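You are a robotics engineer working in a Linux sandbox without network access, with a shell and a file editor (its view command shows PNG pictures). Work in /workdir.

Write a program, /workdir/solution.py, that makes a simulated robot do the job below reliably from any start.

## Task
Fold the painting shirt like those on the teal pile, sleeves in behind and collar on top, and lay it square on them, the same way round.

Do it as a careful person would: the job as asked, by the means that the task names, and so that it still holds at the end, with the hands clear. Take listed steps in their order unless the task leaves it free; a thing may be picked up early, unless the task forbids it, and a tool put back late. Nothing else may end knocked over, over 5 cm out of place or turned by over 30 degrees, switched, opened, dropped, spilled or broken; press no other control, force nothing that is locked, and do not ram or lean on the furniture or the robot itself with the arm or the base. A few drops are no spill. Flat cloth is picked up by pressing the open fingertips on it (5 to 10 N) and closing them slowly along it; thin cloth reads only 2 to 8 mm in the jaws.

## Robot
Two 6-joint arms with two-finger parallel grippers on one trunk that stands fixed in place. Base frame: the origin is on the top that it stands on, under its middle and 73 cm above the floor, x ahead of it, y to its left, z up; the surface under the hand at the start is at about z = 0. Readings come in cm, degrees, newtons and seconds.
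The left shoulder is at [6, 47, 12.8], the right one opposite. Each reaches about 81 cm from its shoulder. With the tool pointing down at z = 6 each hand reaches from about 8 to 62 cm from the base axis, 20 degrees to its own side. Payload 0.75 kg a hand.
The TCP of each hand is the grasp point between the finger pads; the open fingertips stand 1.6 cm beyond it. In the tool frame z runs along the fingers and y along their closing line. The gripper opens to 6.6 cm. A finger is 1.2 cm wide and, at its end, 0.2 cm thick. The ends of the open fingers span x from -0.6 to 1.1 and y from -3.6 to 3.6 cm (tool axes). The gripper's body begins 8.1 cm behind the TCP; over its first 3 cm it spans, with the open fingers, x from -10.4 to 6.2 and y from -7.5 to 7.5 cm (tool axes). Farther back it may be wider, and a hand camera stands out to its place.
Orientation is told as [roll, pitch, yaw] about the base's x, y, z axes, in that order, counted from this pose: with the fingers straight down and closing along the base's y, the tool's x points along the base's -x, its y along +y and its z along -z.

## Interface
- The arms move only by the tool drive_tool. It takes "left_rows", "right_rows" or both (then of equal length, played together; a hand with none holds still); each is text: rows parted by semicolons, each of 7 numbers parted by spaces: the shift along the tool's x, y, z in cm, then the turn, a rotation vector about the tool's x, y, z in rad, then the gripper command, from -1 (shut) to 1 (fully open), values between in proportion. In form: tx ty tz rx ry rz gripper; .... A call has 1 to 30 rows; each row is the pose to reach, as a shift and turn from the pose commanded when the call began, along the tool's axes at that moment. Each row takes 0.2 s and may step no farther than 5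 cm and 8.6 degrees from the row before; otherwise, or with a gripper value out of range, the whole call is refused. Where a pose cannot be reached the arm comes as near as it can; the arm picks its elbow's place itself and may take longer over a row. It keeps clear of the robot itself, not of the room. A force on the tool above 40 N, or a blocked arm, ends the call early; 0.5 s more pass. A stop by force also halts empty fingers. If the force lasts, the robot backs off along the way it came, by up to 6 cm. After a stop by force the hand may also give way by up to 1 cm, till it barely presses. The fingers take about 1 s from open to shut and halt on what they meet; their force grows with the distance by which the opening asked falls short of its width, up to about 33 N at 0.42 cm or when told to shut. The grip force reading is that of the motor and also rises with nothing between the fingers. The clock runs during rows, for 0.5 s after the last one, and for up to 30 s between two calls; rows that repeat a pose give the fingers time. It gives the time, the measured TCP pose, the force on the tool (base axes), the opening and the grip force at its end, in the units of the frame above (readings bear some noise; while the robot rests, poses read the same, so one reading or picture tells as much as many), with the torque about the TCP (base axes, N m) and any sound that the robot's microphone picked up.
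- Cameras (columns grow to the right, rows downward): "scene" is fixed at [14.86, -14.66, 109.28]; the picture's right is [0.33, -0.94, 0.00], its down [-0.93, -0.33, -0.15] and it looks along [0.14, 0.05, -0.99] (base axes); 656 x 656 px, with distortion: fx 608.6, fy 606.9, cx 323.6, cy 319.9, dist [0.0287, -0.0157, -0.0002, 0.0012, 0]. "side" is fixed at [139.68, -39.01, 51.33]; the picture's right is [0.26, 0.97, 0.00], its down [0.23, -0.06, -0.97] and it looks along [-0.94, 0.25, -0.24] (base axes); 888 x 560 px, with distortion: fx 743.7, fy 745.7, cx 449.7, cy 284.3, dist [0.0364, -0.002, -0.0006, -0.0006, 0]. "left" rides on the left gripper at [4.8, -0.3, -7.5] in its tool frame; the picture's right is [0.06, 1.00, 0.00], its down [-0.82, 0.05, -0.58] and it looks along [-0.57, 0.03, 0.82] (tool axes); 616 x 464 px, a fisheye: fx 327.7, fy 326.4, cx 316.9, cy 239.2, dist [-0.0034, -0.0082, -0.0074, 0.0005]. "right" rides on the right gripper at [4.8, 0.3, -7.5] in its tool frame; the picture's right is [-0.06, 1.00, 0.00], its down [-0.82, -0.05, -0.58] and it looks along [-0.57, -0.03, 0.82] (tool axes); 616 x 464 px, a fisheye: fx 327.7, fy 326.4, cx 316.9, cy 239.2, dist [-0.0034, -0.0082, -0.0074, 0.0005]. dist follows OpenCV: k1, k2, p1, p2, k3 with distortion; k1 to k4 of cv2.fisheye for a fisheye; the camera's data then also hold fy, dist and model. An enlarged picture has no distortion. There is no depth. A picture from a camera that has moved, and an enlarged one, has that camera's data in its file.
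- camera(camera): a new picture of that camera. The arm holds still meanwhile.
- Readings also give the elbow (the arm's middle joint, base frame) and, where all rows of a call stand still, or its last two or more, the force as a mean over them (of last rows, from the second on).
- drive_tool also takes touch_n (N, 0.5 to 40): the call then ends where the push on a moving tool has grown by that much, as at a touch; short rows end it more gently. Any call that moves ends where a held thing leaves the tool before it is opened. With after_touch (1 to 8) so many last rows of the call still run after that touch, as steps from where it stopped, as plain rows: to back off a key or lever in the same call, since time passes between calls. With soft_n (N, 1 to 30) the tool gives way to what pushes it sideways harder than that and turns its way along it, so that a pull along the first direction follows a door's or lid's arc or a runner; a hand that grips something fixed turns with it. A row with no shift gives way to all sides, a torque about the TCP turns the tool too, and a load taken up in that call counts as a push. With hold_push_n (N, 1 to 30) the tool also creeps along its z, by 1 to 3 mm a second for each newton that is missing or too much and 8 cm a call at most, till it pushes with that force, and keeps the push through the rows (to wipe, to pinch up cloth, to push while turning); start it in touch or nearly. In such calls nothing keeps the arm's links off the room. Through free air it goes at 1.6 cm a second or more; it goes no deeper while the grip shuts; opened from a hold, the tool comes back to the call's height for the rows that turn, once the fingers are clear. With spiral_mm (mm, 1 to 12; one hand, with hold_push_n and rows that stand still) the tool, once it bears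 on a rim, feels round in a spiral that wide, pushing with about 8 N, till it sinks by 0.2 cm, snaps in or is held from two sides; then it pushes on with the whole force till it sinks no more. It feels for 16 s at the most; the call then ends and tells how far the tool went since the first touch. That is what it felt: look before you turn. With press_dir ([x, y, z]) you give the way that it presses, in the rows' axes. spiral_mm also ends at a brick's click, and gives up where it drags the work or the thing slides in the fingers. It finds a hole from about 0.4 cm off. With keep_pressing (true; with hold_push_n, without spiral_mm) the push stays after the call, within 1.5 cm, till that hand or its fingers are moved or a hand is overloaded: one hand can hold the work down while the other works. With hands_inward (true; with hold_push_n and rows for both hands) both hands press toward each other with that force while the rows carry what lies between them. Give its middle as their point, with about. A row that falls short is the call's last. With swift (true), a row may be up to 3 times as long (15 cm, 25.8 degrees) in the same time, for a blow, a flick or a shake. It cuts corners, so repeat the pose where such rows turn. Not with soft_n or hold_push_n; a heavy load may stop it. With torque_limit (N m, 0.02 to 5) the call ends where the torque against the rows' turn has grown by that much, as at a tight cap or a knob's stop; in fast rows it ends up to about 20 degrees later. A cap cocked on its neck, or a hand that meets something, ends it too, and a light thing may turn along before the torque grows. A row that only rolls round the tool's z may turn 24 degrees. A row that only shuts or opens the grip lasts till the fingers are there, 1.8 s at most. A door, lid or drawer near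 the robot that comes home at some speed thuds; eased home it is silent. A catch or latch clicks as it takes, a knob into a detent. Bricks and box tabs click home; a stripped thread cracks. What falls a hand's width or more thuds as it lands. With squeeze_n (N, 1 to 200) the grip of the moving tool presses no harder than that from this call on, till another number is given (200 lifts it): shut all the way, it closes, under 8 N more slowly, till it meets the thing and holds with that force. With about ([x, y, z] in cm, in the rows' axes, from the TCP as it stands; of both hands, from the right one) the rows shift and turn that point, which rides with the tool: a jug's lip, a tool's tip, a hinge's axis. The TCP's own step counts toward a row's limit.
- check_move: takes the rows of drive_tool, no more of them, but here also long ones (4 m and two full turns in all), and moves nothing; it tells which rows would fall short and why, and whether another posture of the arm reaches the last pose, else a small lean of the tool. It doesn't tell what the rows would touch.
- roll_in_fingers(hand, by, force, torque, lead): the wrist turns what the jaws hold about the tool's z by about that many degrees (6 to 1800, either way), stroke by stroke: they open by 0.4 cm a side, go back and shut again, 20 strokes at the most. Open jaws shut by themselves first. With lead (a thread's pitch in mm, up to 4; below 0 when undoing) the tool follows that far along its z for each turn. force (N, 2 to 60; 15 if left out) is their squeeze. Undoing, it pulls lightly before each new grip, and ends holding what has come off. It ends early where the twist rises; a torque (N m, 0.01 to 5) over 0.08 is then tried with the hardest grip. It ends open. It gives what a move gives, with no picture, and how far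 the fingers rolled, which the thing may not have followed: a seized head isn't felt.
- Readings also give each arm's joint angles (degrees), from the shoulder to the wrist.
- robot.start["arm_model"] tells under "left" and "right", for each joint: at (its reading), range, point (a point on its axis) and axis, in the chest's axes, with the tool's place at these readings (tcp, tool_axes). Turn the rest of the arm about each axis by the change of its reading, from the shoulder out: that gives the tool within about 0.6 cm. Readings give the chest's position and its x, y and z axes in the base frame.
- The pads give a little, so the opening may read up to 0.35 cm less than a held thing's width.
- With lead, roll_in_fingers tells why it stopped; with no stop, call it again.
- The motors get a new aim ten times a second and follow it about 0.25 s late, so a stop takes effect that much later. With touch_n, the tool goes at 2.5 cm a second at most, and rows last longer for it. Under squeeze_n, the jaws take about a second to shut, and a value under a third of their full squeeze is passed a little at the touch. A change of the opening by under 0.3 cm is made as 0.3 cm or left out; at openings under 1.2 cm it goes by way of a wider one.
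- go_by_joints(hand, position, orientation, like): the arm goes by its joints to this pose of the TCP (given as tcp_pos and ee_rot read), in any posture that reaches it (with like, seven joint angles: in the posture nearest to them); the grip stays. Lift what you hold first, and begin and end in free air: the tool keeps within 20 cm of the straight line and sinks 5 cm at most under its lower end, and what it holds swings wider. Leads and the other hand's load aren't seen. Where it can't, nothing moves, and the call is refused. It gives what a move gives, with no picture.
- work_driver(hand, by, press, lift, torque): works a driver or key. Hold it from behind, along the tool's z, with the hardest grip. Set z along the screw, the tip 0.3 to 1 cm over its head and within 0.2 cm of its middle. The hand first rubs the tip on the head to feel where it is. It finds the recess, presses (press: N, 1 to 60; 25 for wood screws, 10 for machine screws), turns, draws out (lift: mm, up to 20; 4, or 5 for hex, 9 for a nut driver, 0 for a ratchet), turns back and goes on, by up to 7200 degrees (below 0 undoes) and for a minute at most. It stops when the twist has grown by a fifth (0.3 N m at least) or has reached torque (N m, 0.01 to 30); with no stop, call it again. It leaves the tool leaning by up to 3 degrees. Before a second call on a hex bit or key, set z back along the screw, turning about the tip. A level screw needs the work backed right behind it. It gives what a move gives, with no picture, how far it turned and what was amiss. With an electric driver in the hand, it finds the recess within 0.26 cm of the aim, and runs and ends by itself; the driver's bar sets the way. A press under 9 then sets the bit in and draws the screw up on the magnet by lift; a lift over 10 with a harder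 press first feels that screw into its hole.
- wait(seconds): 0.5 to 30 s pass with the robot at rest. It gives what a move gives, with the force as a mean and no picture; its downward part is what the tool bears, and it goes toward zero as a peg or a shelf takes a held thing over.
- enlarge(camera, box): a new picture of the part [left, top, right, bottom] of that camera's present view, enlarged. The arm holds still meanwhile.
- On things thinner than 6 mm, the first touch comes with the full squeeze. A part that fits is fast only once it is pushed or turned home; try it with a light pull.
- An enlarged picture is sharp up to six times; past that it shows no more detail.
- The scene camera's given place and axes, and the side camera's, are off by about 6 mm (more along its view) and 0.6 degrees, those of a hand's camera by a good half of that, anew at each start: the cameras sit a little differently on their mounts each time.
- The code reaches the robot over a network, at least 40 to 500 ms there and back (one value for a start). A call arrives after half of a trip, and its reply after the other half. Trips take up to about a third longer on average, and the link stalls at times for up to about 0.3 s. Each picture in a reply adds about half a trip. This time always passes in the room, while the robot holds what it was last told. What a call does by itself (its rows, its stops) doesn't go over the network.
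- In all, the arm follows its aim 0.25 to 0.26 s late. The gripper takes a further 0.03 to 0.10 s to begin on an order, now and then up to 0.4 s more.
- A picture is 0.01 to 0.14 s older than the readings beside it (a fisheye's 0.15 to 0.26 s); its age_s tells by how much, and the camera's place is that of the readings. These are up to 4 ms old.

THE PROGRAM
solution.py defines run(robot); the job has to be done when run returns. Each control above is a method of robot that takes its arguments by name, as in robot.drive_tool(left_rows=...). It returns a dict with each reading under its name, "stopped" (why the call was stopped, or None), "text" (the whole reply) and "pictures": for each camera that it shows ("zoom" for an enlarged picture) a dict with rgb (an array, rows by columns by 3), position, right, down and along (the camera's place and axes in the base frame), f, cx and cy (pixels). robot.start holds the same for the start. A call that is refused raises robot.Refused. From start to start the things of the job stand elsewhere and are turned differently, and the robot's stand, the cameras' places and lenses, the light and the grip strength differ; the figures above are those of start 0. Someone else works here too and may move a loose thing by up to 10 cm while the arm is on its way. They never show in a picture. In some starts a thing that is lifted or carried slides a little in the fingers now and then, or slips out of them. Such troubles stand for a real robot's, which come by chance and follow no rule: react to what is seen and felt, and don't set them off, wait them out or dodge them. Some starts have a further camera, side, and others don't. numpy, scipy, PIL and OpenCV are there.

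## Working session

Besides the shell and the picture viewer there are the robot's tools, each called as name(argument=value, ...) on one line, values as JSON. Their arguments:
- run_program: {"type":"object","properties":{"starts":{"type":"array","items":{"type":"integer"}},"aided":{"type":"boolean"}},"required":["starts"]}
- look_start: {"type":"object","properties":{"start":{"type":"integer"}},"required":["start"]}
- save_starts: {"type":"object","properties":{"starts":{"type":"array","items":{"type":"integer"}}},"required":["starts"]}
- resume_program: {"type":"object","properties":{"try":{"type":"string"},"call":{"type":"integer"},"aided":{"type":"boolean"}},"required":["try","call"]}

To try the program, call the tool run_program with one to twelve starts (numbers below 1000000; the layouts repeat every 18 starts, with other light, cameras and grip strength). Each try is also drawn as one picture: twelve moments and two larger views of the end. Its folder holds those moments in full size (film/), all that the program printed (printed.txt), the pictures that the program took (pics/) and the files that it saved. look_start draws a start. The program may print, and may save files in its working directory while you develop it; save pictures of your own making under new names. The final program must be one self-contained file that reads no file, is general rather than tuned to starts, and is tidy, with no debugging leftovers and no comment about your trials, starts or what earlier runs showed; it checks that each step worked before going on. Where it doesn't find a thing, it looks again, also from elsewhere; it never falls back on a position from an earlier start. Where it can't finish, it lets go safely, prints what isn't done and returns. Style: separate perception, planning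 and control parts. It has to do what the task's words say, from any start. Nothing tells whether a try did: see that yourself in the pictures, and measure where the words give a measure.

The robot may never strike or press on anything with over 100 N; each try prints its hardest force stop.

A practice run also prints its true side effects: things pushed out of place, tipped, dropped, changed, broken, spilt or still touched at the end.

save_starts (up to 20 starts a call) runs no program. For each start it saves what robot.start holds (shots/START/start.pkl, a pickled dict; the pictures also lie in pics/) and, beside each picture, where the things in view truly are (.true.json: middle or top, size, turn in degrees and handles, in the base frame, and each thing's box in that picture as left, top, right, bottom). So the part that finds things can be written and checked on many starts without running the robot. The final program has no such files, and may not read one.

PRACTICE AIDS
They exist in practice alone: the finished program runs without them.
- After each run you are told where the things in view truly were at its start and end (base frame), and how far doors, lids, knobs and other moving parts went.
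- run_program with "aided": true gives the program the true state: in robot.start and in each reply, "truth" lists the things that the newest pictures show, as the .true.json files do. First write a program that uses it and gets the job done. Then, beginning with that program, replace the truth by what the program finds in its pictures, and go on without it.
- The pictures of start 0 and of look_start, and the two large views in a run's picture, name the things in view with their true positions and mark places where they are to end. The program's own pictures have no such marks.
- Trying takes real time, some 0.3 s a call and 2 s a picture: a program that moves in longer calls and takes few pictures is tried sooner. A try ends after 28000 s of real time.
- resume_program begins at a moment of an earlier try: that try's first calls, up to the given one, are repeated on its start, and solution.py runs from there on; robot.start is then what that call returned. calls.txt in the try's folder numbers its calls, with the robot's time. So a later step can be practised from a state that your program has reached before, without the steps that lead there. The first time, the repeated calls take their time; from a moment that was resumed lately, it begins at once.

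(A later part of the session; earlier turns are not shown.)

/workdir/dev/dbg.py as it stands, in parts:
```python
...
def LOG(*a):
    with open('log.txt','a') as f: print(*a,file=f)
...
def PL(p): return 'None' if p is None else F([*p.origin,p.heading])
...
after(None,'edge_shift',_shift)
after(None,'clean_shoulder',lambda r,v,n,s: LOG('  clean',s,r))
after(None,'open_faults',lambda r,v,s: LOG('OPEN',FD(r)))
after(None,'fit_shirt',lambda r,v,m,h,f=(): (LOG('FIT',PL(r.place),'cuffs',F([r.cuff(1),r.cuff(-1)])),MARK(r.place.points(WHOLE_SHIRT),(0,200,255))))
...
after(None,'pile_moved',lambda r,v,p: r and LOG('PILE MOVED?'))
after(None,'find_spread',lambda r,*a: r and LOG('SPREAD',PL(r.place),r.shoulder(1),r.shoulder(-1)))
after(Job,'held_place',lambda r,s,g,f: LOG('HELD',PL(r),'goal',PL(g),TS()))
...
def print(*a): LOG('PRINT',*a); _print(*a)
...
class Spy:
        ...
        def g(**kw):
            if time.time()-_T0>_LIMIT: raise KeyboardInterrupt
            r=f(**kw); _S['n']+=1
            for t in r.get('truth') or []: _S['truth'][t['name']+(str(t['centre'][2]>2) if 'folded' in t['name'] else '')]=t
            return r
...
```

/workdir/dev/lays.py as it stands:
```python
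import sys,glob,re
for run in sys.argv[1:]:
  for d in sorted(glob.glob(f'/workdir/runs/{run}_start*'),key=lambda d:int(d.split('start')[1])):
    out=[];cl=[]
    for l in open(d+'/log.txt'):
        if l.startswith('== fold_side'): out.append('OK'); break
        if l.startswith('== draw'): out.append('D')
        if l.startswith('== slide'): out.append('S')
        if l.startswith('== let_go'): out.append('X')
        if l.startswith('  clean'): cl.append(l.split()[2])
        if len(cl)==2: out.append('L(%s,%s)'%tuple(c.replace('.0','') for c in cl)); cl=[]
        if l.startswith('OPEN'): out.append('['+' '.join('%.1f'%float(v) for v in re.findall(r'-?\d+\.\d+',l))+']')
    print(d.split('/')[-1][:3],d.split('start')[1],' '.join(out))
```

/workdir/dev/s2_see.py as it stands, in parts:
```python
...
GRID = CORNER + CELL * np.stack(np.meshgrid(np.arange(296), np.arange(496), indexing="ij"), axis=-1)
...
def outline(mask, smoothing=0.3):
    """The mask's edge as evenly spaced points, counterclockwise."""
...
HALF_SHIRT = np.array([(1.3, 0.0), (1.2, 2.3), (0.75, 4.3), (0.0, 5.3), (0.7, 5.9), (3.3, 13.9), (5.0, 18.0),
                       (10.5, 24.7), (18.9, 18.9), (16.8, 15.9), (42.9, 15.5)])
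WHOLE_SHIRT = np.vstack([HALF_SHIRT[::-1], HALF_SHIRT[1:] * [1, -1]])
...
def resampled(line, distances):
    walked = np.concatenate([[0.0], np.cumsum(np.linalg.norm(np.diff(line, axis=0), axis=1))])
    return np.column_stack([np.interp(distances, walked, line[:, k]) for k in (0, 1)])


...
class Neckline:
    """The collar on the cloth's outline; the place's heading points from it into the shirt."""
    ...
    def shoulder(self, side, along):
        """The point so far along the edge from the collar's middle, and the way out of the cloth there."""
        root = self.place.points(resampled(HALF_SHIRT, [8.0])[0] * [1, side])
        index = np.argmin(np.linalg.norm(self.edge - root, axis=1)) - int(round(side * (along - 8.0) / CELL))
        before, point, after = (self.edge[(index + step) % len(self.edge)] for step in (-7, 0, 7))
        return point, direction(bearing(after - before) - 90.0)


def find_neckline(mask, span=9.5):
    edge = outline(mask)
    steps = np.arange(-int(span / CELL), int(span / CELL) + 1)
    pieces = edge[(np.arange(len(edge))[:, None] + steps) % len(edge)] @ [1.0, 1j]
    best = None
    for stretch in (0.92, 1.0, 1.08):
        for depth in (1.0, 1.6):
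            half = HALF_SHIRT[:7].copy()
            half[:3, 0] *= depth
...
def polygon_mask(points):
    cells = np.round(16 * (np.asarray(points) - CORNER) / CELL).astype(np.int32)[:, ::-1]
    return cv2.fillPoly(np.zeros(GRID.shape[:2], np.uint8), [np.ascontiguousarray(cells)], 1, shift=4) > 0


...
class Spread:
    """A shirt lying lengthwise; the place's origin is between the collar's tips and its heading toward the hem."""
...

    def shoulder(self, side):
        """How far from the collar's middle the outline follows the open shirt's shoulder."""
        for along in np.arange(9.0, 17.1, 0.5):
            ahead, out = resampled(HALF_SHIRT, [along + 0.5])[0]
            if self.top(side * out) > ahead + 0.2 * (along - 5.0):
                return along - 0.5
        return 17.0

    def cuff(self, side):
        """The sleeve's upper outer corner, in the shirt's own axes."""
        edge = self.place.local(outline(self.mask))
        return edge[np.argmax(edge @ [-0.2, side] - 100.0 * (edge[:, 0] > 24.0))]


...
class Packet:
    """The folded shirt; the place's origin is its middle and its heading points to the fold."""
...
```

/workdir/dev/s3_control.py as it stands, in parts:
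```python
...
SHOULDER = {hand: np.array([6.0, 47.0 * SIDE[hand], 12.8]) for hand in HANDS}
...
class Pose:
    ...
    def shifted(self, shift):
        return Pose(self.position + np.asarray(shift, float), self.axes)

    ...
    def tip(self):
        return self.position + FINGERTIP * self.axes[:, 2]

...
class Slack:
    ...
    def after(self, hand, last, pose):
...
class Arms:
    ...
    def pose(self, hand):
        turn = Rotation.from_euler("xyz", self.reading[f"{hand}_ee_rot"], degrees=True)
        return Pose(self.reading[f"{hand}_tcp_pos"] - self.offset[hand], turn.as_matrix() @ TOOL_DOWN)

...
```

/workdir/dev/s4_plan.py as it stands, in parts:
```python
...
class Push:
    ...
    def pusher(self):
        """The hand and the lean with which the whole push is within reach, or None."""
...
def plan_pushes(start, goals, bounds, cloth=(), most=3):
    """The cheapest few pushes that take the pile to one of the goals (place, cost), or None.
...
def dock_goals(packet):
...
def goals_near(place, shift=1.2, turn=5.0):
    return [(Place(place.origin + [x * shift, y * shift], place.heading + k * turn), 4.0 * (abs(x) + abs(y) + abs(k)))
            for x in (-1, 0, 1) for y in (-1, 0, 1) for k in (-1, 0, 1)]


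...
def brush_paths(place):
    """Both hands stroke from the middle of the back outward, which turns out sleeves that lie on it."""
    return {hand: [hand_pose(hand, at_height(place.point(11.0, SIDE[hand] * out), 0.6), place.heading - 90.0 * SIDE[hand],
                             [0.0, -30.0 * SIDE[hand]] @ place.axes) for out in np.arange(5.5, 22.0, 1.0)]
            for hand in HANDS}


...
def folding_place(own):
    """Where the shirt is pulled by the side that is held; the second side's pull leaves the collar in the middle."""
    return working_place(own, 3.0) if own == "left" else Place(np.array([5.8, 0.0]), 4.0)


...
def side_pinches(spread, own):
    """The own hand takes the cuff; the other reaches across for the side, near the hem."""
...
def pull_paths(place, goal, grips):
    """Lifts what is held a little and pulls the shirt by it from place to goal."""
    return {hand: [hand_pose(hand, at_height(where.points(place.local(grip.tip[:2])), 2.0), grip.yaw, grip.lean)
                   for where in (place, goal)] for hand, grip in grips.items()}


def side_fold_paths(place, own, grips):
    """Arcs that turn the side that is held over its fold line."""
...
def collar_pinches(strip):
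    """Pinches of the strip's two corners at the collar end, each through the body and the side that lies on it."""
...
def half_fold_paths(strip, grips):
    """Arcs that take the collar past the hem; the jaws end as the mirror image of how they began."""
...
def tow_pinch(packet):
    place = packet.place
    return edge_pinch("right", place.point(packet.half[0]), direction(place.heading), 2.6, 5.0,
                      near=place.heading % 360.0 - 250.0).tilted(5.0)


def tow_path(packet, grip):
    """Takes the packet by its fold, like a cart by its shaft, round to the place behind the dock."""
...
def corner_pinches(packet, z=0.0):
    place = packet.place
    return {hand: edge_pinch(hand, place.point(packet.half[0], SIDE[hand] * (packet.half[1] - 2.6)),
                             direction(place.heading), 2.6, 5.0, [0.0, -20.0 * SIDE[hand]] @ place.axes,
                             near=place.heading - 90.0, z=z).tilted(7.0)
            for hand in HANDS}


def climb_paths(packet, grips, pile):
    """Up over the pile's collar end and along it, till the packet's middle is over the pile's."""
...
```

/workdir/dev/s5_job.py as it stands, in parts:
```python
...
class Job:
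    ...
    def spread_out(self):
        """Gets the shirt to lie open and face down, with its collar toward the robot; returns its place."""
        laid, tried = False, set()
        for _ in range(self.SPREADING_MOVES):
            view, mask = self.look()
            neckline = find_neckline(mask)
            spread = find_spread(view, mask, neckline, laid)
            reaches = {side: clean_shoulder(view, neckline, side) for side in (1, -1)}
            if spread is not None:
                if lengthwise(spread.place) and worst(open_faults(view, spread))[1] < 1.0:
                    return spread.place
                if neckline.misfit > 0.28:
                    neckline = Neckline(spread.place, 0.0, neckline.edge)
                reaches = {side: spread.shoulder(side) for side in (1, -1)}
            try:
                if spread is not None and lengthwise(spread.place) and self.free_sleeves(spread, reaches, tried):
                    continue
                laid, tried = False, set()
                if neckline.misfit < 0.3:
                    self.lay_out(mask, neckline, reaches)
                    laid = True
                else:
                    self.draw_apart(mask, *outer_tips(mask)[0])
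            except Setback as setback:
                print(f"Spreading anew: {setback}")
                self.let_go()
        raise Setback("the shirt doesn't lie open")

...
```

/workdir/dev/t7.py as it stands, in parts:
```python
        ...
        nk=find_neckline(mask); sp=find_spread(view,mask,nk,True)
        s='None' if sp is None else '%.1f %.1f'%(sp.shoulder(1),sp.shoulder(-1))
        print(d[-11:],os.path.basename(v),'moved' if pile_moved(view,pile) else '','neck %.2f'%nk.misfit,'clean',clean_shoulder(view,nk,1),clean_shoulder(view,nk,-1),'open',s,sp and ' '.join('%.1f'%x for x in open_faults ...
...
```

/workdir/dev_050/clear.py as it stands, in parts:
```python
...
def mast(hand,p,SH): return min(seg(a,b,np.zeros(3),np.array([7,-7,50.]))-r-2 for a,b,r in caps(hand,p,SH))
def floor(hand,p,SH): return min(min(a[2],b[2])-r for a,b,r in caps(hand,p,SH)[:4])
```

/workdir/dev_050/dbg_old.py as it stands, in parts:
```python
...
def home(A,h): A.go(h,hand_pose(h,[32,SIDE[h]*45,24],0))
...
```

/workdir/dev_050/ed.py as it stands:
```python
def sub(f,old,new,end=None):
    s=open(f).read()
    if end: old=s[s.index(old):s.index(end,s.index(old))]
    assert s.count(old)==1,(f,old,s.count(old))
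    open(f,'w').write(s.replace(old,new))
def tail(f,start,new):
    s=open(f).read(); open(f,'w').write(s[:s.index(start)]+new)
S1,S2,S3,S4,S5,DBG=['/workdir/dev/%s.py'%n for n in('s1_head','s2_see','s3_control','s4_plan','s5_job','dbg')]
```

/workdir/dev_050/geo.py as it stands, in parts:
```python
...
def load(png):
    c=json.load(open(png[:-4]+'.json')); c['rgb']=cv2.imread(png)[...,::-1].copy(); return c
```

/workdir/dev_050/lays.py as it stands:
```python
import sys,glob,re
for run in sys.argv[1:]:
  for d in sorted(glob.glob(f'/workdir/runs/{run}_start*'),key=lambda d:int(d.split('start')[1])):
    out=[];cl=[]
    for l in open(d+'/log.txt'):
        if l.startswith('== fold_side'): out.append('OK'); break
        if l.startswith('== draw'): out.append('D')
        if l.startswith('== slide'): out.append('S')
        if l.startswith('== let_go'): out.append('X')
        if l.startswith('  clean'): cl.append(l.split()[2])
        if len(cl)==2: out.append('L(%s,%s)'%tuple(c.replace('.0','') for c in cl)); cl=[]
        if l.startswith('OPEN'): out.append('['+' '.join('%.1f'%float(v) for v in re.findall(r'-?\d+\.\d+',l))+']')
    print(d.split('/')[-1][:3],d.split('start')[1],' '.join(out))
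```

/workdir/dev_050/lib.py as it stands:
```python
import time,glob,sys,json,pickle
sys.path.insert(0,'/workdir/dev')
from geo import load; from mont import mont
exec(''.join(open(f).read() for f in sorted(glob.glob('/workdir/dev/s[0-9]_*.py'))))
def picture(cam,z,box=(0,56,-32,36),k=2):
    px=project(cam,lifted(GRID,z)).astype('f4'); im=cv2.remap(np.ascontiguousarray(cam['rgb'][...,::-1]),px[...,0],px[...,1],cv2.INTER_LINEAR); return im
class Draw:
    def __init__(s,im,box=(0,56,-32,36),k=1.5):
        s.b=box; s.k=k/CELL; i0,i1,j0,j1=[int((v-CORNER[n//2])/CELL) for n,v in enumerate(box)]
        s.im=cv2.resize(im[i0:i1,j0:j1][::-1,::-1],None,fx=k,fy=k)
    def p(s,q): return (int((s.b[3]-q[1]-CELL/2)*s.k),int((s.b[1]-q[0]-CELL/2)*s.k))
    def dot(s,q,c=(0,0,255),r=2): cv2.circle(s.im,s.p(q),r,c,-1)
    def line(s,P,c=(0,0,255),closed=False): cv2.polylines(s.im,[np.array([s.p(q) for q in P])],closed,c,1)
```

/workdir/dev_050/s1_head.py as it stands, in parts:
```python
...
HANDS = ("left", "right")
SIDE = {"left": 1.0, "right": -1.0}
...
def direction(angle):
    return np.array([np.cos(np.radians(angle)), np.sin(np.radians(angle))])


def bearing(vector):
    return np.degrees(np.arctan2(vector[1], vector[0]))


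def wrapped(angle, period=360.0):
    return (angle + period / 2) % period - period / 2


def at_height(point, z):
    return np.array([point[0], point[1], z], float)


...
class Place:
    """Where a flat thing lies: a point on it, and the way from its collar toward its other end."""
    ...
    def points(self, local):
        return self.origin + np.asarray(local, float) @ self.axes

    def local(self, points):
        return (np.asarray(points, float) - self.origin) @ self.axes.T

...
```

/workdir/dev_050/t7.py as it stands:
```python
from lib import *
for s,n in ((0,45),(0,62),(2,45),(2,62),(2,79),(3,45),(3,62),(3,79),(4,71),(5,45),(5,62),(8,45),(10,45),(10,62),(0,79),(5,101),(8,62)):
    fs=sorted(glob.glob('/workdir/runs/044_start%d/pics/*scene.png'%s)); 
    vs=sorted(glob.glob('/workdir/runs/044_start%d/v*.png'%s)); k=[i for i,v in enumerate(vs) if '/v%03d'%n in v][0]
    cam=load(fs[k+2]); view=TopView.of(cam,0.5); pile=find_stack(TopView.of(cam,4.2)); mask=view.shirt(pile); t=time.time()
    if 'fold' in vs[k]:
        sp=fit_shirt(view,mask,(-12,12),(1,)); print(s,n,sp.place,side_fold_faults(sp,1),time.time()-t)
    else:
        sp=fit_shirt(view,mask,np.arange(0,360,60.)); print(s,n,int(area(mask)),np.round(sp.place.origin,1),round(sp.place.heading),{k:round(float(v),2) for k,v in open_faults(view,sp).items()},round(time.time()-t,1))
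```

View /workdir/dev/m1.png

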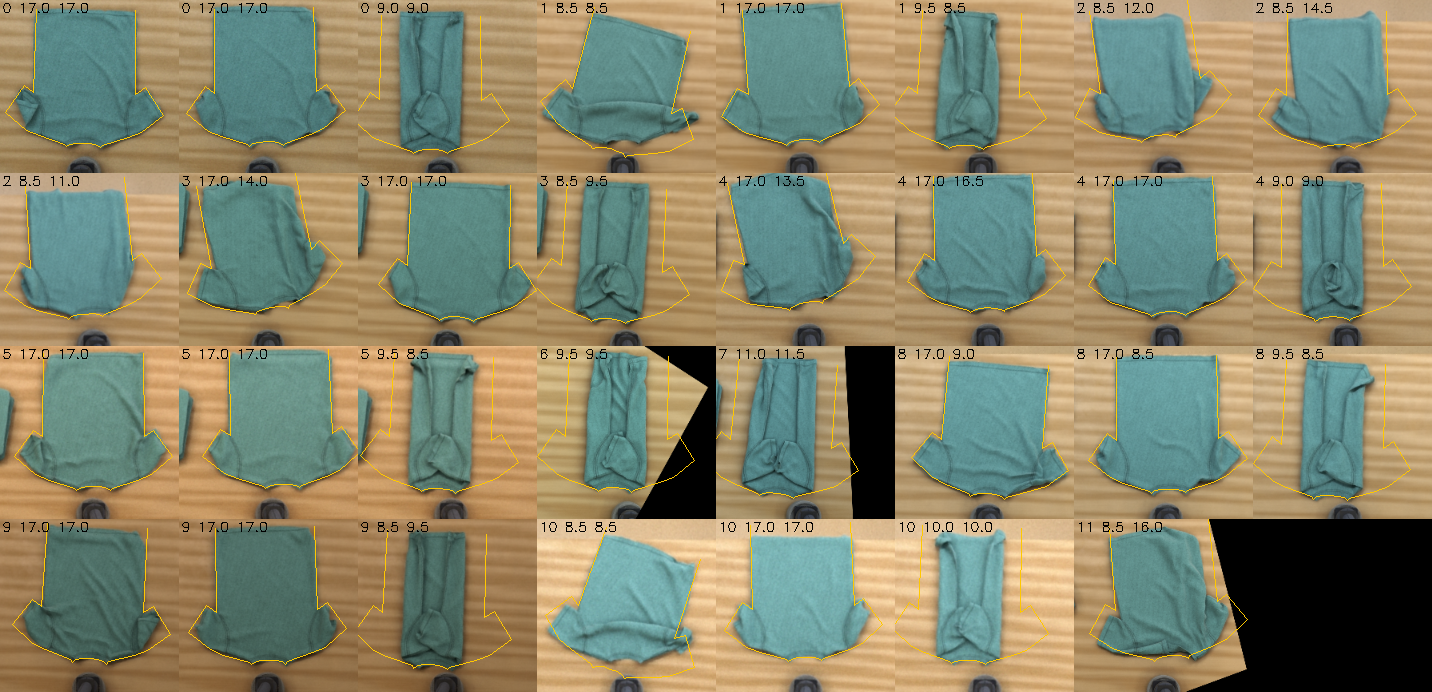

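```bash
cd /workdir/dev && python3 - <<'E'
from ed import *
sub(S2,'''    def shoulder(self, side):
        """How far from''','',end='    def cuff(self')
sub(S2,'''        return point, direction(bearing(after - before) - 90.0)
''','''        return point, direction(bearing(after - before) - 90.0)

    def reach(self, side):
        """The farthest that the outline is still where the open shirt's shoulder is, and runs as that does."""
        for along in np.arange(17.0, 8.0, -0.5):
            point, out = self.shoulder(side, along)
            drop = side * wrapped(bearing(resampled(HALF_SHIRT, [along])[0] * [1, side]) - bearing(self.place.local(point)))
            if drop < 14.0 and abs(wrapped(bearing(out) - self.place.heading - 160.0 * side)) < 33.0:
                return along
        return 8.0
''')
sub(S5,"reaches = {side: spread.shoulder(side) for side in (1, -1)}","reaches = {side: neckline.reach(side) for side in (1, -1)}")
sub(DBG,"r and LOG('SPREAD',PL(r.place),r.shoulder(1),r.shoulder(-1)))","r and LOG('SPREAD',PL(r.place)))\nafter(None,'shoulder_pinches',lambda r,n,re: LOG('REACHES',re[1],re[-1]))")
sub(DBG,"after(None,'clean_shoulder',lambda r,v,n,s: LOG('  clean',s,r))\n","")
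sub('t7.py',"(sp.shoulder(1),sp.shoulder(-1))","tuple((nk if nk.misfit<0.28 else Neckline(sp.place,0,nk.edge)).reach(k) for k in (1,-1))")
sub('lays.py',"""        if l.startswith('  clean'): cl.append(l.split()[2])
""","""        if l.startswith('REACHES'): cl=l.split()[1:]
        if l.startswith('== brush'): out.append('B')
        if l.startswith('== fold_in'): out.append('H')
        if l.startswith('== turn_p'): out.append('T')
        if l.startswith('== dock'): out.append('K')
        if l.startswith('== lay_on'): out.append('P')
        if l.startswith('== return'): out.append('R')
        if l.startswith('PRINT'): out.append('<'+l.strip().split(': ',1)[-1][:60]+'>')
        if l.startswith('END'): out.append(l.strip())
""")
sub('lays.py',"out.append('OK'); break","out.append('F')")
E
python3 t7.py 050 | cut -c1-95
cat > t5.py <<'E'
from lib import *; from clear import *
import lib
def show(paths):
    if len(paths)==2: print('  gap',[round(float(gap(l,r,SHOULDER)),1) for l,r in zip(paths['left'],paths['right'])][:12])
    for h in paths: print('  ',h,'mast %.1f floor %.1f'%(min(mast(h,p,SHOULDER) for p in paths[h]),min(floor(h,p,SHOULDER) for p in paths[h])),'yaw %.0f %.0f'%(paths[h][0].yaw,paths[h][-1].yaw),np.round([paths[h][0].tip,paths[h][-1].tip]).tolist(),'lean',[round(np.linalg.norm(p.lean)) for p in paths[h]][:30])
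def sp(x,y,h):
    place=Place(np.array([x,y],float),h); return Spread(place,polygon_mask(place.points(WHOLE_SHIRT)))
def strip(x,y,h):
    s=sp(x,y,h); return Spread(s.place,s.mask&(np.abs(s.place.local(GRID)[...,1])<9.3))
def G(P): return {h:p.pose.shifted(at_height(-p.out*p.opening/2,0)) for h,p in P.items()}
if __name__=='__main__':
  for own in HANDS:
    s=sp(5.8,-9*SIDE[own],0); grips=G(side_pinches(s,own)); pp=pull_paths(s.place,folding_place(own),grips)
    print('fold',own); show({h:[grips[h]]+pp[h]+p for h,p in side_fold_paths(folding_place(own),own,{h:p[-1] for h,p in pp.items()}).items()})
  print('brush'); show(brush_paths(sp(6,0,0).place))
  for lib.COLLAR_SLANT,lib.COLLAR_INSIDE in ((25,(3.6,2.8)),(36,(3.2,2.0)),(55,(3.0,2.4))):
   for y in (2,):
    s=strip(6,y,1); P=collar_pinches(s); print('half',lib.COLLAR_SLANT); show({h:[P[h].pose]+p for h,p in half_fold_paths(s,G(P)).items()})
  H=np.array([11.,9.3]); pk=Packet(Place(np.array([42.,2]),181.),H,0,0); g=G({'right':tow_pinch(pk)})['right']; print('tow'); p=tow_path(pk,g); show({'right':[g]+p}); print([round(q.yaw) for q in p], np.round([q.tip[:2] for q in p[::3]]).tolist())
  import json
  def S(r): return r and ' | '.join('%s w%d s%d l%.0f t%.0f c%.1f'%(p.pusher()[0][0]+str(int(p.pusher()[1])),wrapped(p.way-p.slant),p.slant,p.length,p.turn,p.contact) for p in r)+str(np.round([*r[-1].place().origin,r[-1].place().heading]))
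  for s in range(18):
    rng=np.random.default_rng(s); hd=31+rng.uniform(-9,9); pk=Packet(Place(TOWED.origin+rng.uniform(-2,2,2)+[-1,1]+6*direction(hd),hd),H,0,0)
    cloth=outline(polygon_mask(pk.place.points(H*[[1,1],[1,-1],[-1,-1],[-1,1]])))[::4]
    T=sum([[v for v in (lambda d: d if isinstance(d,list) else [x for y in d.values() if isinstance(y,list) for x in y])(json.load(open(f'/workdir/shots/{s}/pics/000_{c}.true.json'))) if isinstance(v,dict)] for c in ('scene','side','left')],[])
    t=[t for t in T if 'folded' in t['name']][0]; home=Place(np.array(t['centre'][:2]),wrapped(t['yaw']-90)); b=np.maximum([41.5,42],home.origin+1.5)
    t0=time.time(); r=plan_pushes(home,dock_goals(pk),b,cloth); t1=time.time(); dock=r[-1].place() if r else None; r2=dock and plan_pushes(dock,goals_near(home),b)
    print(s,np.round([*home.origin,home.heading]),np.round([*pk.place.origin,hd]),S(r),'%.1f'%(t1-t0),' <<>> ',S(r2),'%.1f'%(time.time()-t1))
    if s<2 and dock: g=G(corner_pinches(pk)); show({h:[g[h]]+p for h,p in climb_paths(pk,g,dock).items()})
E
python3 t5.py
```

```text
/050_start0 v047_lay_out.png  neck 0.15 clean 17.0 17.0 open 17.0 17.0 0.0 0.5 1.4 0.0
/050_start0 v065_lay_out.png  neck 0.16 clean 17.0 14.5 open 17.0 17.0 0.0 0.4 0.3 0.0
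/050_start0 v122_fold_in_half.png  neck 0.19 clean 9.5 9.5 open 10.0 8.5 35.1 2.2 5.8 0.0
/050_start1 v047_lay_out.png  neck 0.20 clean 17.0 12.5 open 17.0 17.0 4.9 0.2 4.3 0.2
/050_start1 v066_lay_out.png  neck 0.16 clean 17.0 17.0 open 17.0 17.0 0.0 0.7 0.2 0.0
/050_start1 v123_fold_in_half.png  neck 0.19 clean 7.5 7.5 open 9.0 10.5 39.1 2.3 5.7 0.0
/050_start2 v047_lay_out.png  neck 0.16 clean 17.0 9.5 open 17.0 9.5 5.1 1.0 1.5 0.0
/050_start2 v066_lay_out.png  neck 0.22 clean 17.0 9.5 open 17.0 9.5 3.4 1.2 2.4 0.0
/050_start2 v085_lay_out.png  neck 0.17 clean 17.0 11.0 open 17.0 11.0 1.7 1.2 0.4 0.0
/050_start3 v064_lay_out.png  neck 0.20 clean 17.0 16.0 open 17.0 17.0 3.2 0.7 3.0 0.0
/050_start3 v082_lay_out.png  neck 0.17 clean 17.0 17.0 open 17.0 17.0 0.0 0.5 0.2 0.0
/050_start3 v139_fold_in_half.png  neck 0.19 clean 7.5 7.5 open 12.5 9.5 30.3 2.1 6.9 0.0
/050_start4 v047_lay_out.png  neck 0.20 clean 16.5 10.5 open 17.0 16.0 2.9 1.2 2.9 0.0
/050_start4 v066_lay_out.png  neck 0.25 clean 17.0 16.5 open 17.0 17.0 0.1 0.9 2.3 0.0
/050_start4 v085_lay_out.png  neck 0.19 clean 17.0 17.0 open 17.0 17.0 0.0 0.5 0.8 0.0
/050_start4 v142_fold_in_half.png  neck 0.19 clean 7.5 7.5 open 10.0 9.0 35.9 2.3 6.0 0.0
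/050_start5 v047_lay_out.png  neck 0.23 clean 17.0 17.0 open 17.0 17.0 0.1 0.3 1.8 0.0
/050_start5 v065_lay_out.png  neck 0.20 clean 17.0 17.0 open 17.0 17.0 0.0 0.3 0.2 0.0
/050_start5 v122_fold_in_half.png  neck 0.24 clean 7.5 7.5 open 10.0 10.0 35.1 2.2 5.6 0.0
/050_start6 v163_fold_in_half.png  neck 0.16 clean 7.5 7.5 open 9.5 10.0 37.6 2.2 7.0 0.0
/050_start7 v197_fold_in_half.png  neck 0.16 clean 7.5 7.5 open 12.0 11.5 31.7 1.9 7.3 0.0
/050_start8 v046_lay_out.png  neck 0.18 clean 17.0 14.0 open 17.0 17.0 0.2 0.1 3.8 0.0
/050_start8 v065_lay_out.png  neck 0.20 clean 17.0 10.5 open 17.0 17.0 0.1 0.4 0.4 0.0
/050_start8 v127_fold_in_half.png  neck 0.21 clean 7.5 7.5 open 10.0 10.0 35.1 2.2 5.0 0.0
/050_start9 v047_lay_out.png  neck 0.27 clean 17.0 15.5 open 17.0 16.5 0.2 0.6 6.6 0.0
/050_start9 v066_lay_out.png  neck 0.18 clean 17.0 17.0 open 17.0 17.0 0.1 0.5 0.4 0.0
/050_start9 v123_fold_in_half.png  neck 0.26 clean 7.5 7.5 open 11.0 8.0 36.3 2.2 6.3 0.0
050_start10 v058_lay_out.png  neck 0.21 clean 17.0 12.0 open 17.0 17.0 7.5 0.5 5.3 0.1
050_start10 v077_lay_out.png  neck 0.13 clean 17.0 16.0 open 17.0 17.0 0.0 0.6 0.2 0.0
050_start10 v134_fold_in_half.png  neck 0.15 clean 10.5 9.0 open 11.0 9.5 30.9 2.2 4.6 0.0
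050_start11 v047_lay_out.png  neck 0.43 clean 12.0 15.0 open 17.0 17.0 5.7 0.8 6.0 0.0
fold left
  gap [11.6, 11.7, 12.1, 12.6, 12.3, 10.4, 7.3, 6.1, 6.4, 7.3]
   left mast 6.1 floor 7.5 yaw 6 6 [[16.0, 13.0, 0.0], [16.0, -7.0, 2.0]] lean [0, 0, 0, 4, 7, 11, 15, 18, 21, 22]
   right mast 19.2 floor 3.9 yaw 28 28 [[47.0, 4.0, 0.0], [47.0, 2.0, 2.0]] lean [34, 34, 43, 43, 43, 43, 43, 43, 43, 43]
fold right
  gap [11.6, 11.6, 13.1, 13.4, 13.0, 11.9, 9.4, 8.2, 8.0, 8.6]
   right mast 5.3 floor 7.6 yaw -6 -6 [[16.0, -13.0, 0.0], [16.0, 5.0, 2.0]] lean [0, 0, 0, 4, 7, 11, 15, 18, 20, 22]
   left mast 24.0 floor 3.9 yaw -28 -28 [[47.0, -4.0, 0.0], [47.0, -2.0, 2.0]] lean [34, 34, 44, 44, 44, 44, 44, 44, 44, 44]
brush
  gap [3.4, 5.4, 7.4, 9.4, 11.4, 13.4, 15.4, 17.4, 19.4, 21.4, 23.4, 25.4]
   left mast 11.7 floor 4.9 yaw -90 -90 [[17.0, 6.0, 1.0], [17.0, 22.0, 1.0]] lean [30, 30, 30, 30, 30, 30, 30, 30, 30, 30, 30, 30, 30, 30, 30, 30, 30]
   right mast 9.3 floor 4.9 yaw 90 90 [[17.0, -6.0, 1.0], [17.0, -22.0, 1.0]] lean [30, 30, 30, 30, 30, 30, 30, 30, 30, 30, 30, 30, 30, 30, 30, 30, 30]
half 25
  gap [10.8, 5.5, 5.4, 5.4, 5.5, 5.6, 5.8, 5.9, 6.1]
   left mast 8.3 floor 3.6 yaw -114 -64 [[8.0, 10.0, 0.0], [50.0, 9.0, 2.0]] lean [35, 30, 30, 30, 30, 30, 30, 30, 30]
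   right mast 3.4 floor 2.8 yaw 116 66 [[8.0, -5.0, 0.0], [51.0, -4.0, 2.0]] lean [39, 30, 30, 30, 30, 30, 30, 30, 30]
half 36
  gap [9.4, 7.3, 7.1, 7.1, 7.1, 7.2, 7.5, 7.8, 8.0]
   left mast 7.4 floor 4.9 yaw -125 -53 [[8.0, 11.0, 0.0], [50.0, 10.0, 2.0]] lean [26, 30, 30, 30, 30, 30, 30, 30, 30]
   right mast 1.9 floor 4.5 yaw 127 55 [[8.0, -7.0, 0.0], [51.0, -5.0, 2.0]] lean [29, 30, 30, 30, 30, 30, 30, 30, 30]
half 55
  gap [9.7, 7.0, 6.6, 6.3, 6.3, 6.5, 7.0, 7.5, 6.8]
   left mast 8.0 floor 4.9 yaw -144 -34 [[8.0, 11.0, 0.0], [51.0, 10.0, 2.0]] lean [26, 30, 30, 30, 30, 30, 30, 30, 30]
   right mast 1.4 floor 4.9 yaw 146 36 [[8.0, -7.0, 0.0], [51.0, -4.0, 2.0]] lean [26, 30, 30, 30, 30, 30, 30, 30, 30]
tow
   right mast 6.1 floor 6.7 yaw -89 133 [[34.0, 2.0, 0.0], [22.0, -8.0, 2.0]] lean [5, 2, 2, 0, 0, 0, 0, 0, 28, 25, 22, 20, 19, 14, 7, 0, 0, 0, 0, 0, 0, 0, 0, 0, 0, 0, 0]
[-89, -86, -81, -72, -64, -55, -47, -47, -37, -27, -17, -7, 3, 13, 23, 33, 43, 53, 63, 73, 83, 93, 103, 113, 123, 133] [[34.0, 2.0], [18.0, -3.0], [22.0, -8.0], [5.0, -30.0], [12.0, -32.0], [19.0, -30.0], [24.0, -24.0], [26.0, -17.0], [24.0, -10.0]]
0 [34. 48. 14.] [ 15. -15.  33.] l20 w-90 s-17 l47 t19 c2.4[39.  1. 33.] 0.0  <<>>  r20 w90 s0 l17 t-41 c3.1 | l12 w90 s0 l30 t21 c-0.8[34. 48. 14.] 0.4
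  gap [-1.3, -1.3, 4.7, 4.7, 4.7, 5.7, 6.5]
   left mast 10.3 floor 7.4 yaw -57 -57 [[18.0, -5.0, 0.0], [42.0, 11.0, 6.0]] lean [11, 11, 20, 20, 20, 20, 20]
   right mast 22.7 floor 5.3 yaw -57 -57 [[25.0, -16.0, 0.0], [50.0, 0.0, 6.0]] lean [21, 21, 20, 20, 20, 27, 33]
1 [31. 48. -8.] [ 17. -15.  31.] l20 w-90 s0 l48 t40 c-1.0[40.  2. 32.] 0.0  <<>>  r20 w90 s0 l19 t-23 c1.5 | l12 w90 s5 l29 t-17 c-0.1[31. 48. -8.] 0.4
  gap [3.7, 3.7, 4.7, 4.7, 4.9, 6.0, 6.9]
   left mast 9.8 floor 6.2 yaw -59 -58 [[21.0, -5.0, 0.0], [44.0, 12.0, 6.0]] lean [17, 17, 20, 20, 20, 20, 20]
   right mast 25.3 floor 5.3 yaw -59 -58 [[28.0, -16.0, 0.0], [51.0, 1.0, 6.0]] lean [21, 21, 20, 20, 21, 29, 35]
2 [ 31.  43. -12.] [ 15. -13.  27.] l20 w-90 s3 l42 t40 c-1.8[39.  2. 28.] 0.0  <<>>  r20 w90 s0 l17 t-20 c1.5 | l12 w90 s9 l25 t-19 c-0.6[ 31.  43. -12.] 0.5
3 [39. 35. -6.] [ 15. -13.  24.] l20 w-90 s-6 l37 t30 c-0.0[41. -2. 24.] 0.0  <<>>  r28 w90 s0 l27 t-32 c1.5 | l20 w90 s-2 l10 t3 c-0.0[39. 35. -6.] 0.4
4 [31. 38. -2.] [ 15. -11.  39.] l20 w-90 s1 l37 t33 c-1.4[41.  4. 31.] 0.0  <<>>  r28 w90 s0 l17 t-20 c1.5 | l12 w90 s7 l19 t-13 c-0.4[31. 38. -2.] 0.4
5 [ 28.  35. -10.] [ 17. -13.  36.] l20 w-90 s6 l33 t46 c-2.9[39.  4. 36.] 0.0  <<>>  r20 w90 s0 l17 t-20 c1.5 | l12 w90 s9 l16 t-26 c0.6[ 28.  35. -10.] 0.4
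6 [41. 52.  9.] [ 15. -14.  32.] l20 w-90 s-18 l53 t19 c2.6[41. -1. 28.] 0.0  <<>>  r20 w90 s0 l19 t-46 c3.1 | l12 w90 s2 l35 t27 c-1.4[41. 52.  9.] 0.4
7 [32. 36. -8.] [ 17. -12.  33.] l20 w-90 s1 l34 t41 c-1.9[41.  3. 33.] 0.0  <<>>  r20 w90 s0 l17 t-20 c1.5 | l12 w90 s3 l17 t-21 c1.0[32. 36. -8.] 0.4
8 [38. 41.  4.] [ 18. -14.  28.] l20 w-90 s-14 l38 t29 c1.3[41.  4. 33.] 0.0  <<>>  r20 w90 s0 l17 t-41 c3.1 | l20 w90 s0 l21 t12 c-0.7[38. 41.  4.] 0.4
9 [ 39.  51. -24.] [ 14. -12.  38.] l20 w-90 s-4 l49 t58 c-0.8[39.  4. 34.] 0.0  <<>>  r20 w90 s0 l15 t-36 c3.1 | l12 w90 s6 l34 t-22 c-0.3[ 39.  51. -24.] 0.4
10 [32. 46.  2.] [ 14. -11.  39.] l20 w-90 s-7 l44 t29 c0.3[40.  3. 31.] 0.0  <<>>  r28 w90 s0 l23 t-28 c1.5 | l20 w90 s-1 l21 t-2 c0.4[32. 46.  2.] 0.4
11 [32. 39. 20.] [ 16. -14.  24.] l20 w-90 s-10 l40 t5 c1.5[41.  0. 25.] 0.0  <<>>  r20 w90 s0 l21 t-25 c1.5 | l12 w90 s3 l18 t20 c-1.9[32. 38. 20.] 0.4
12 [ 34.  43. -25.] [ 18. -15.  27.] l20 w-90 s2 l41 t64 c-2.4[40.  4. 39.] 0.0  <<>>  r20 w90 s0 l15 t-36 c3.1 | l12 w90 s11 l25 t-28 c-0.5[ 35.  43. -25.] 1.7
13 [30. 40. -8.] [ 17. -12.  38.] l20 w-90 s1 l39 t45 c-1.7[41.  4. 37.] 0.0  <<>>  r20 w90 s0 l17 t-41 c3.1 | l12 w90 s15 l21 t1 c-2.8[32. 40. -3.] 4.7
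14 [35. 39. 14.] [ 15. -12.  37.] l20 w-90 s-12 l38 t15 c1.5[41.  1. 29.] 0.0  <<>>  r28 w90 s0 l25 t-30 c1.5 | l20 w90 s-5 l14 t15 c-0.5[35. 39. 14.] 0.5
15 [ 34.  38. -22.] [ 17. -14.  34.] l20 w-90 s3 l38 t56 c-2.5[40.  2. 34.] 0.0  <<>>  r20 w90 s0 l17 t-20 c1.5 | l12 w90 s1 l21 t-36 c2.0[ 34.  38. -22.] 0.5
16 [31. 41.  4.] [ 15. -15.  32.] l20 w-90 s-6 l42 t28 c0.2[39.  0. 32.] 0.0  <<>>  r20 w90 s0 l25 t-30 c1.5 | l20 w90 s0 l17 t2 c-0.1[31. 41.  4.] 0.4
17 [36. 46. -1.] [ 14. -13.  37.] l20 w-90 s-11 l43 t34 c0.9[39.  3. 33.] 0.0  <<>>  r20 w90 s0 l15 t-36 c3.1 | l12 w90 s0 l28 t2 c-0.2[36. 46. -1.] 0.6
```

```bash
cd /workdir && wc -l dev/s*.py dev/dbg.py dev/exp.py && cat dev/build.sh && cat dev/s1_head.py && cat dev/exp.py
```

```text
   74 dev/s1_head.py
  533 dev/s2_see.py
  337 dev/s3_control.py
  397 dev/s4_plan.py
  366 dev/s5_job.py
  100 dev/dbg.py
    9 dev/exp.py
 1816 total
#!/bin/bash
# build.sh expfile : solution.py = parts + debug + experiment
cd /workdir; cat dev/s[0-9]_*.py dev/dbg.py $1 > solution.py; python3 -m py_compile solution.py && date
"""Spread a crumpled shirt, fold it like those on the pile and lay it on them.

Lengths are in cm and angles in degrees, in the base frame, unless said otherwise.
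"""
import re
from dataclasses import dataclass

import cv2
import numpy as np
from scipy import ndimage, optimize
from scipy.spatial.transform import Rotation

HANDS = ("left", "right")
SIDE = {"left": 1.0, "right": -1.0}


class Setback(Exception):
    """A step did not work; the shirt has to be looked at again."""


class Missed(Setback):
    """The jaws shut on nothing."""


def unit(vector):
    vector = np.asarray(vector, float)
    return vector / max(np.linalg.norm(vector), 1e-9)


def direction(angle):
    return np.array([np.cos(np.radians(angle)), np.sin(np.radians(angle))])


def bearing(vector):
    return np.degrees(np.arctan2(vector[1], vector[0]))


def wrapped(angle, period=360.0):
    return (angle + period / 2) % period - period / 2


def at_height(point, z):
    return np.array([point[0], point[1], z], float)


def turn_matrix(rotation_vector):
    return Rotation.from_rotvec(rotation_vector).as_matrix()


@dataclass(frozen=True)
class Place:
    """Where a flat thing lies: a point on it, and the way from its collar toward its other end."""
    origin: np.ndarray
    heading: float

    @property
    def axes(self):
        return np.array([direction(self.heading), direction(self.heading + 90.0)])

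    def point(self, ahead, left=0.0):
        return self.points([ahead, left])

    def points(self, local):
        return self.origin + np.asarray(local, float) @ self.axes

    def local(self, points):
        return (np.asarray(points, float) - self.origin) @ self.axes.T

    def moved_like(self, before, after):
        """This place after the rigid motion that takes before to after."""
        return Place(after.points(before.local(self.origin)), self.heading + after.heading - before.heading)

    def differs(self, other):
        return np.linalg.norm(self.origin - other.origin), abs(wrapped(self.heading - other.heading))
import os
_FP={0: [14.86, -14.66, 109.28], 1: [-0.96, -0.22, 110.61], 2: [11.9, 16.52, 116.32], 3: [-7.65, 8.43, 136.4], 4: [-2.18, 5.75, 107.18], 5: [-3.74, 10.3, 106.59], 6: [16.48, 12.44, 114.14], 7: [8.49, 17.46, 88.36], 8: [-5.85, 14.39, 105.68], 9: [-8.29, -11.41, 103.61], 10: [-0.38, 0.68, 113.34], 11: [6.02, 8.12, 89.16], 12: [-3.02, 6.51, 105.41], 13: [-4.51, 3.42, 109.61], 14: [-7.17, 11.01, 144.82], 15: [6.53, 20.49, 88.11], 16: [-4.22, 19.62, 105.92], 17: [14.99, -0.91, 113.63]}
def START(robot):
    p=np.array(robot.start['pictures']['scene']['position'])
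    k=min(_FP,key=lambda k:np.linalg.norm(p-_FP[k])); return k if np.linalg.norm(p-_FP[k])<0.02 else -1
def experiment(robot):
    s=START(robot); g=globals()
    g['HEM_GRIP'],g['HEM_STROKE'],g['HEM_LINE']=[(40,2,9.3),(40,0,9.3),(37,2,9.9),(40,2,9.9),(40,0,9.9),(37,0,9.3),(37,2,9.3),(40,1,9.6),(37,0,9.9),(39,1,9.6),(37,1,9.6),(38,1,9.6)][s%12]
    LOG('VARIANT',s,HEM_GRIP,HEM_STROKE,HEM_LINE,os.getcwd()); _run(robot)
```

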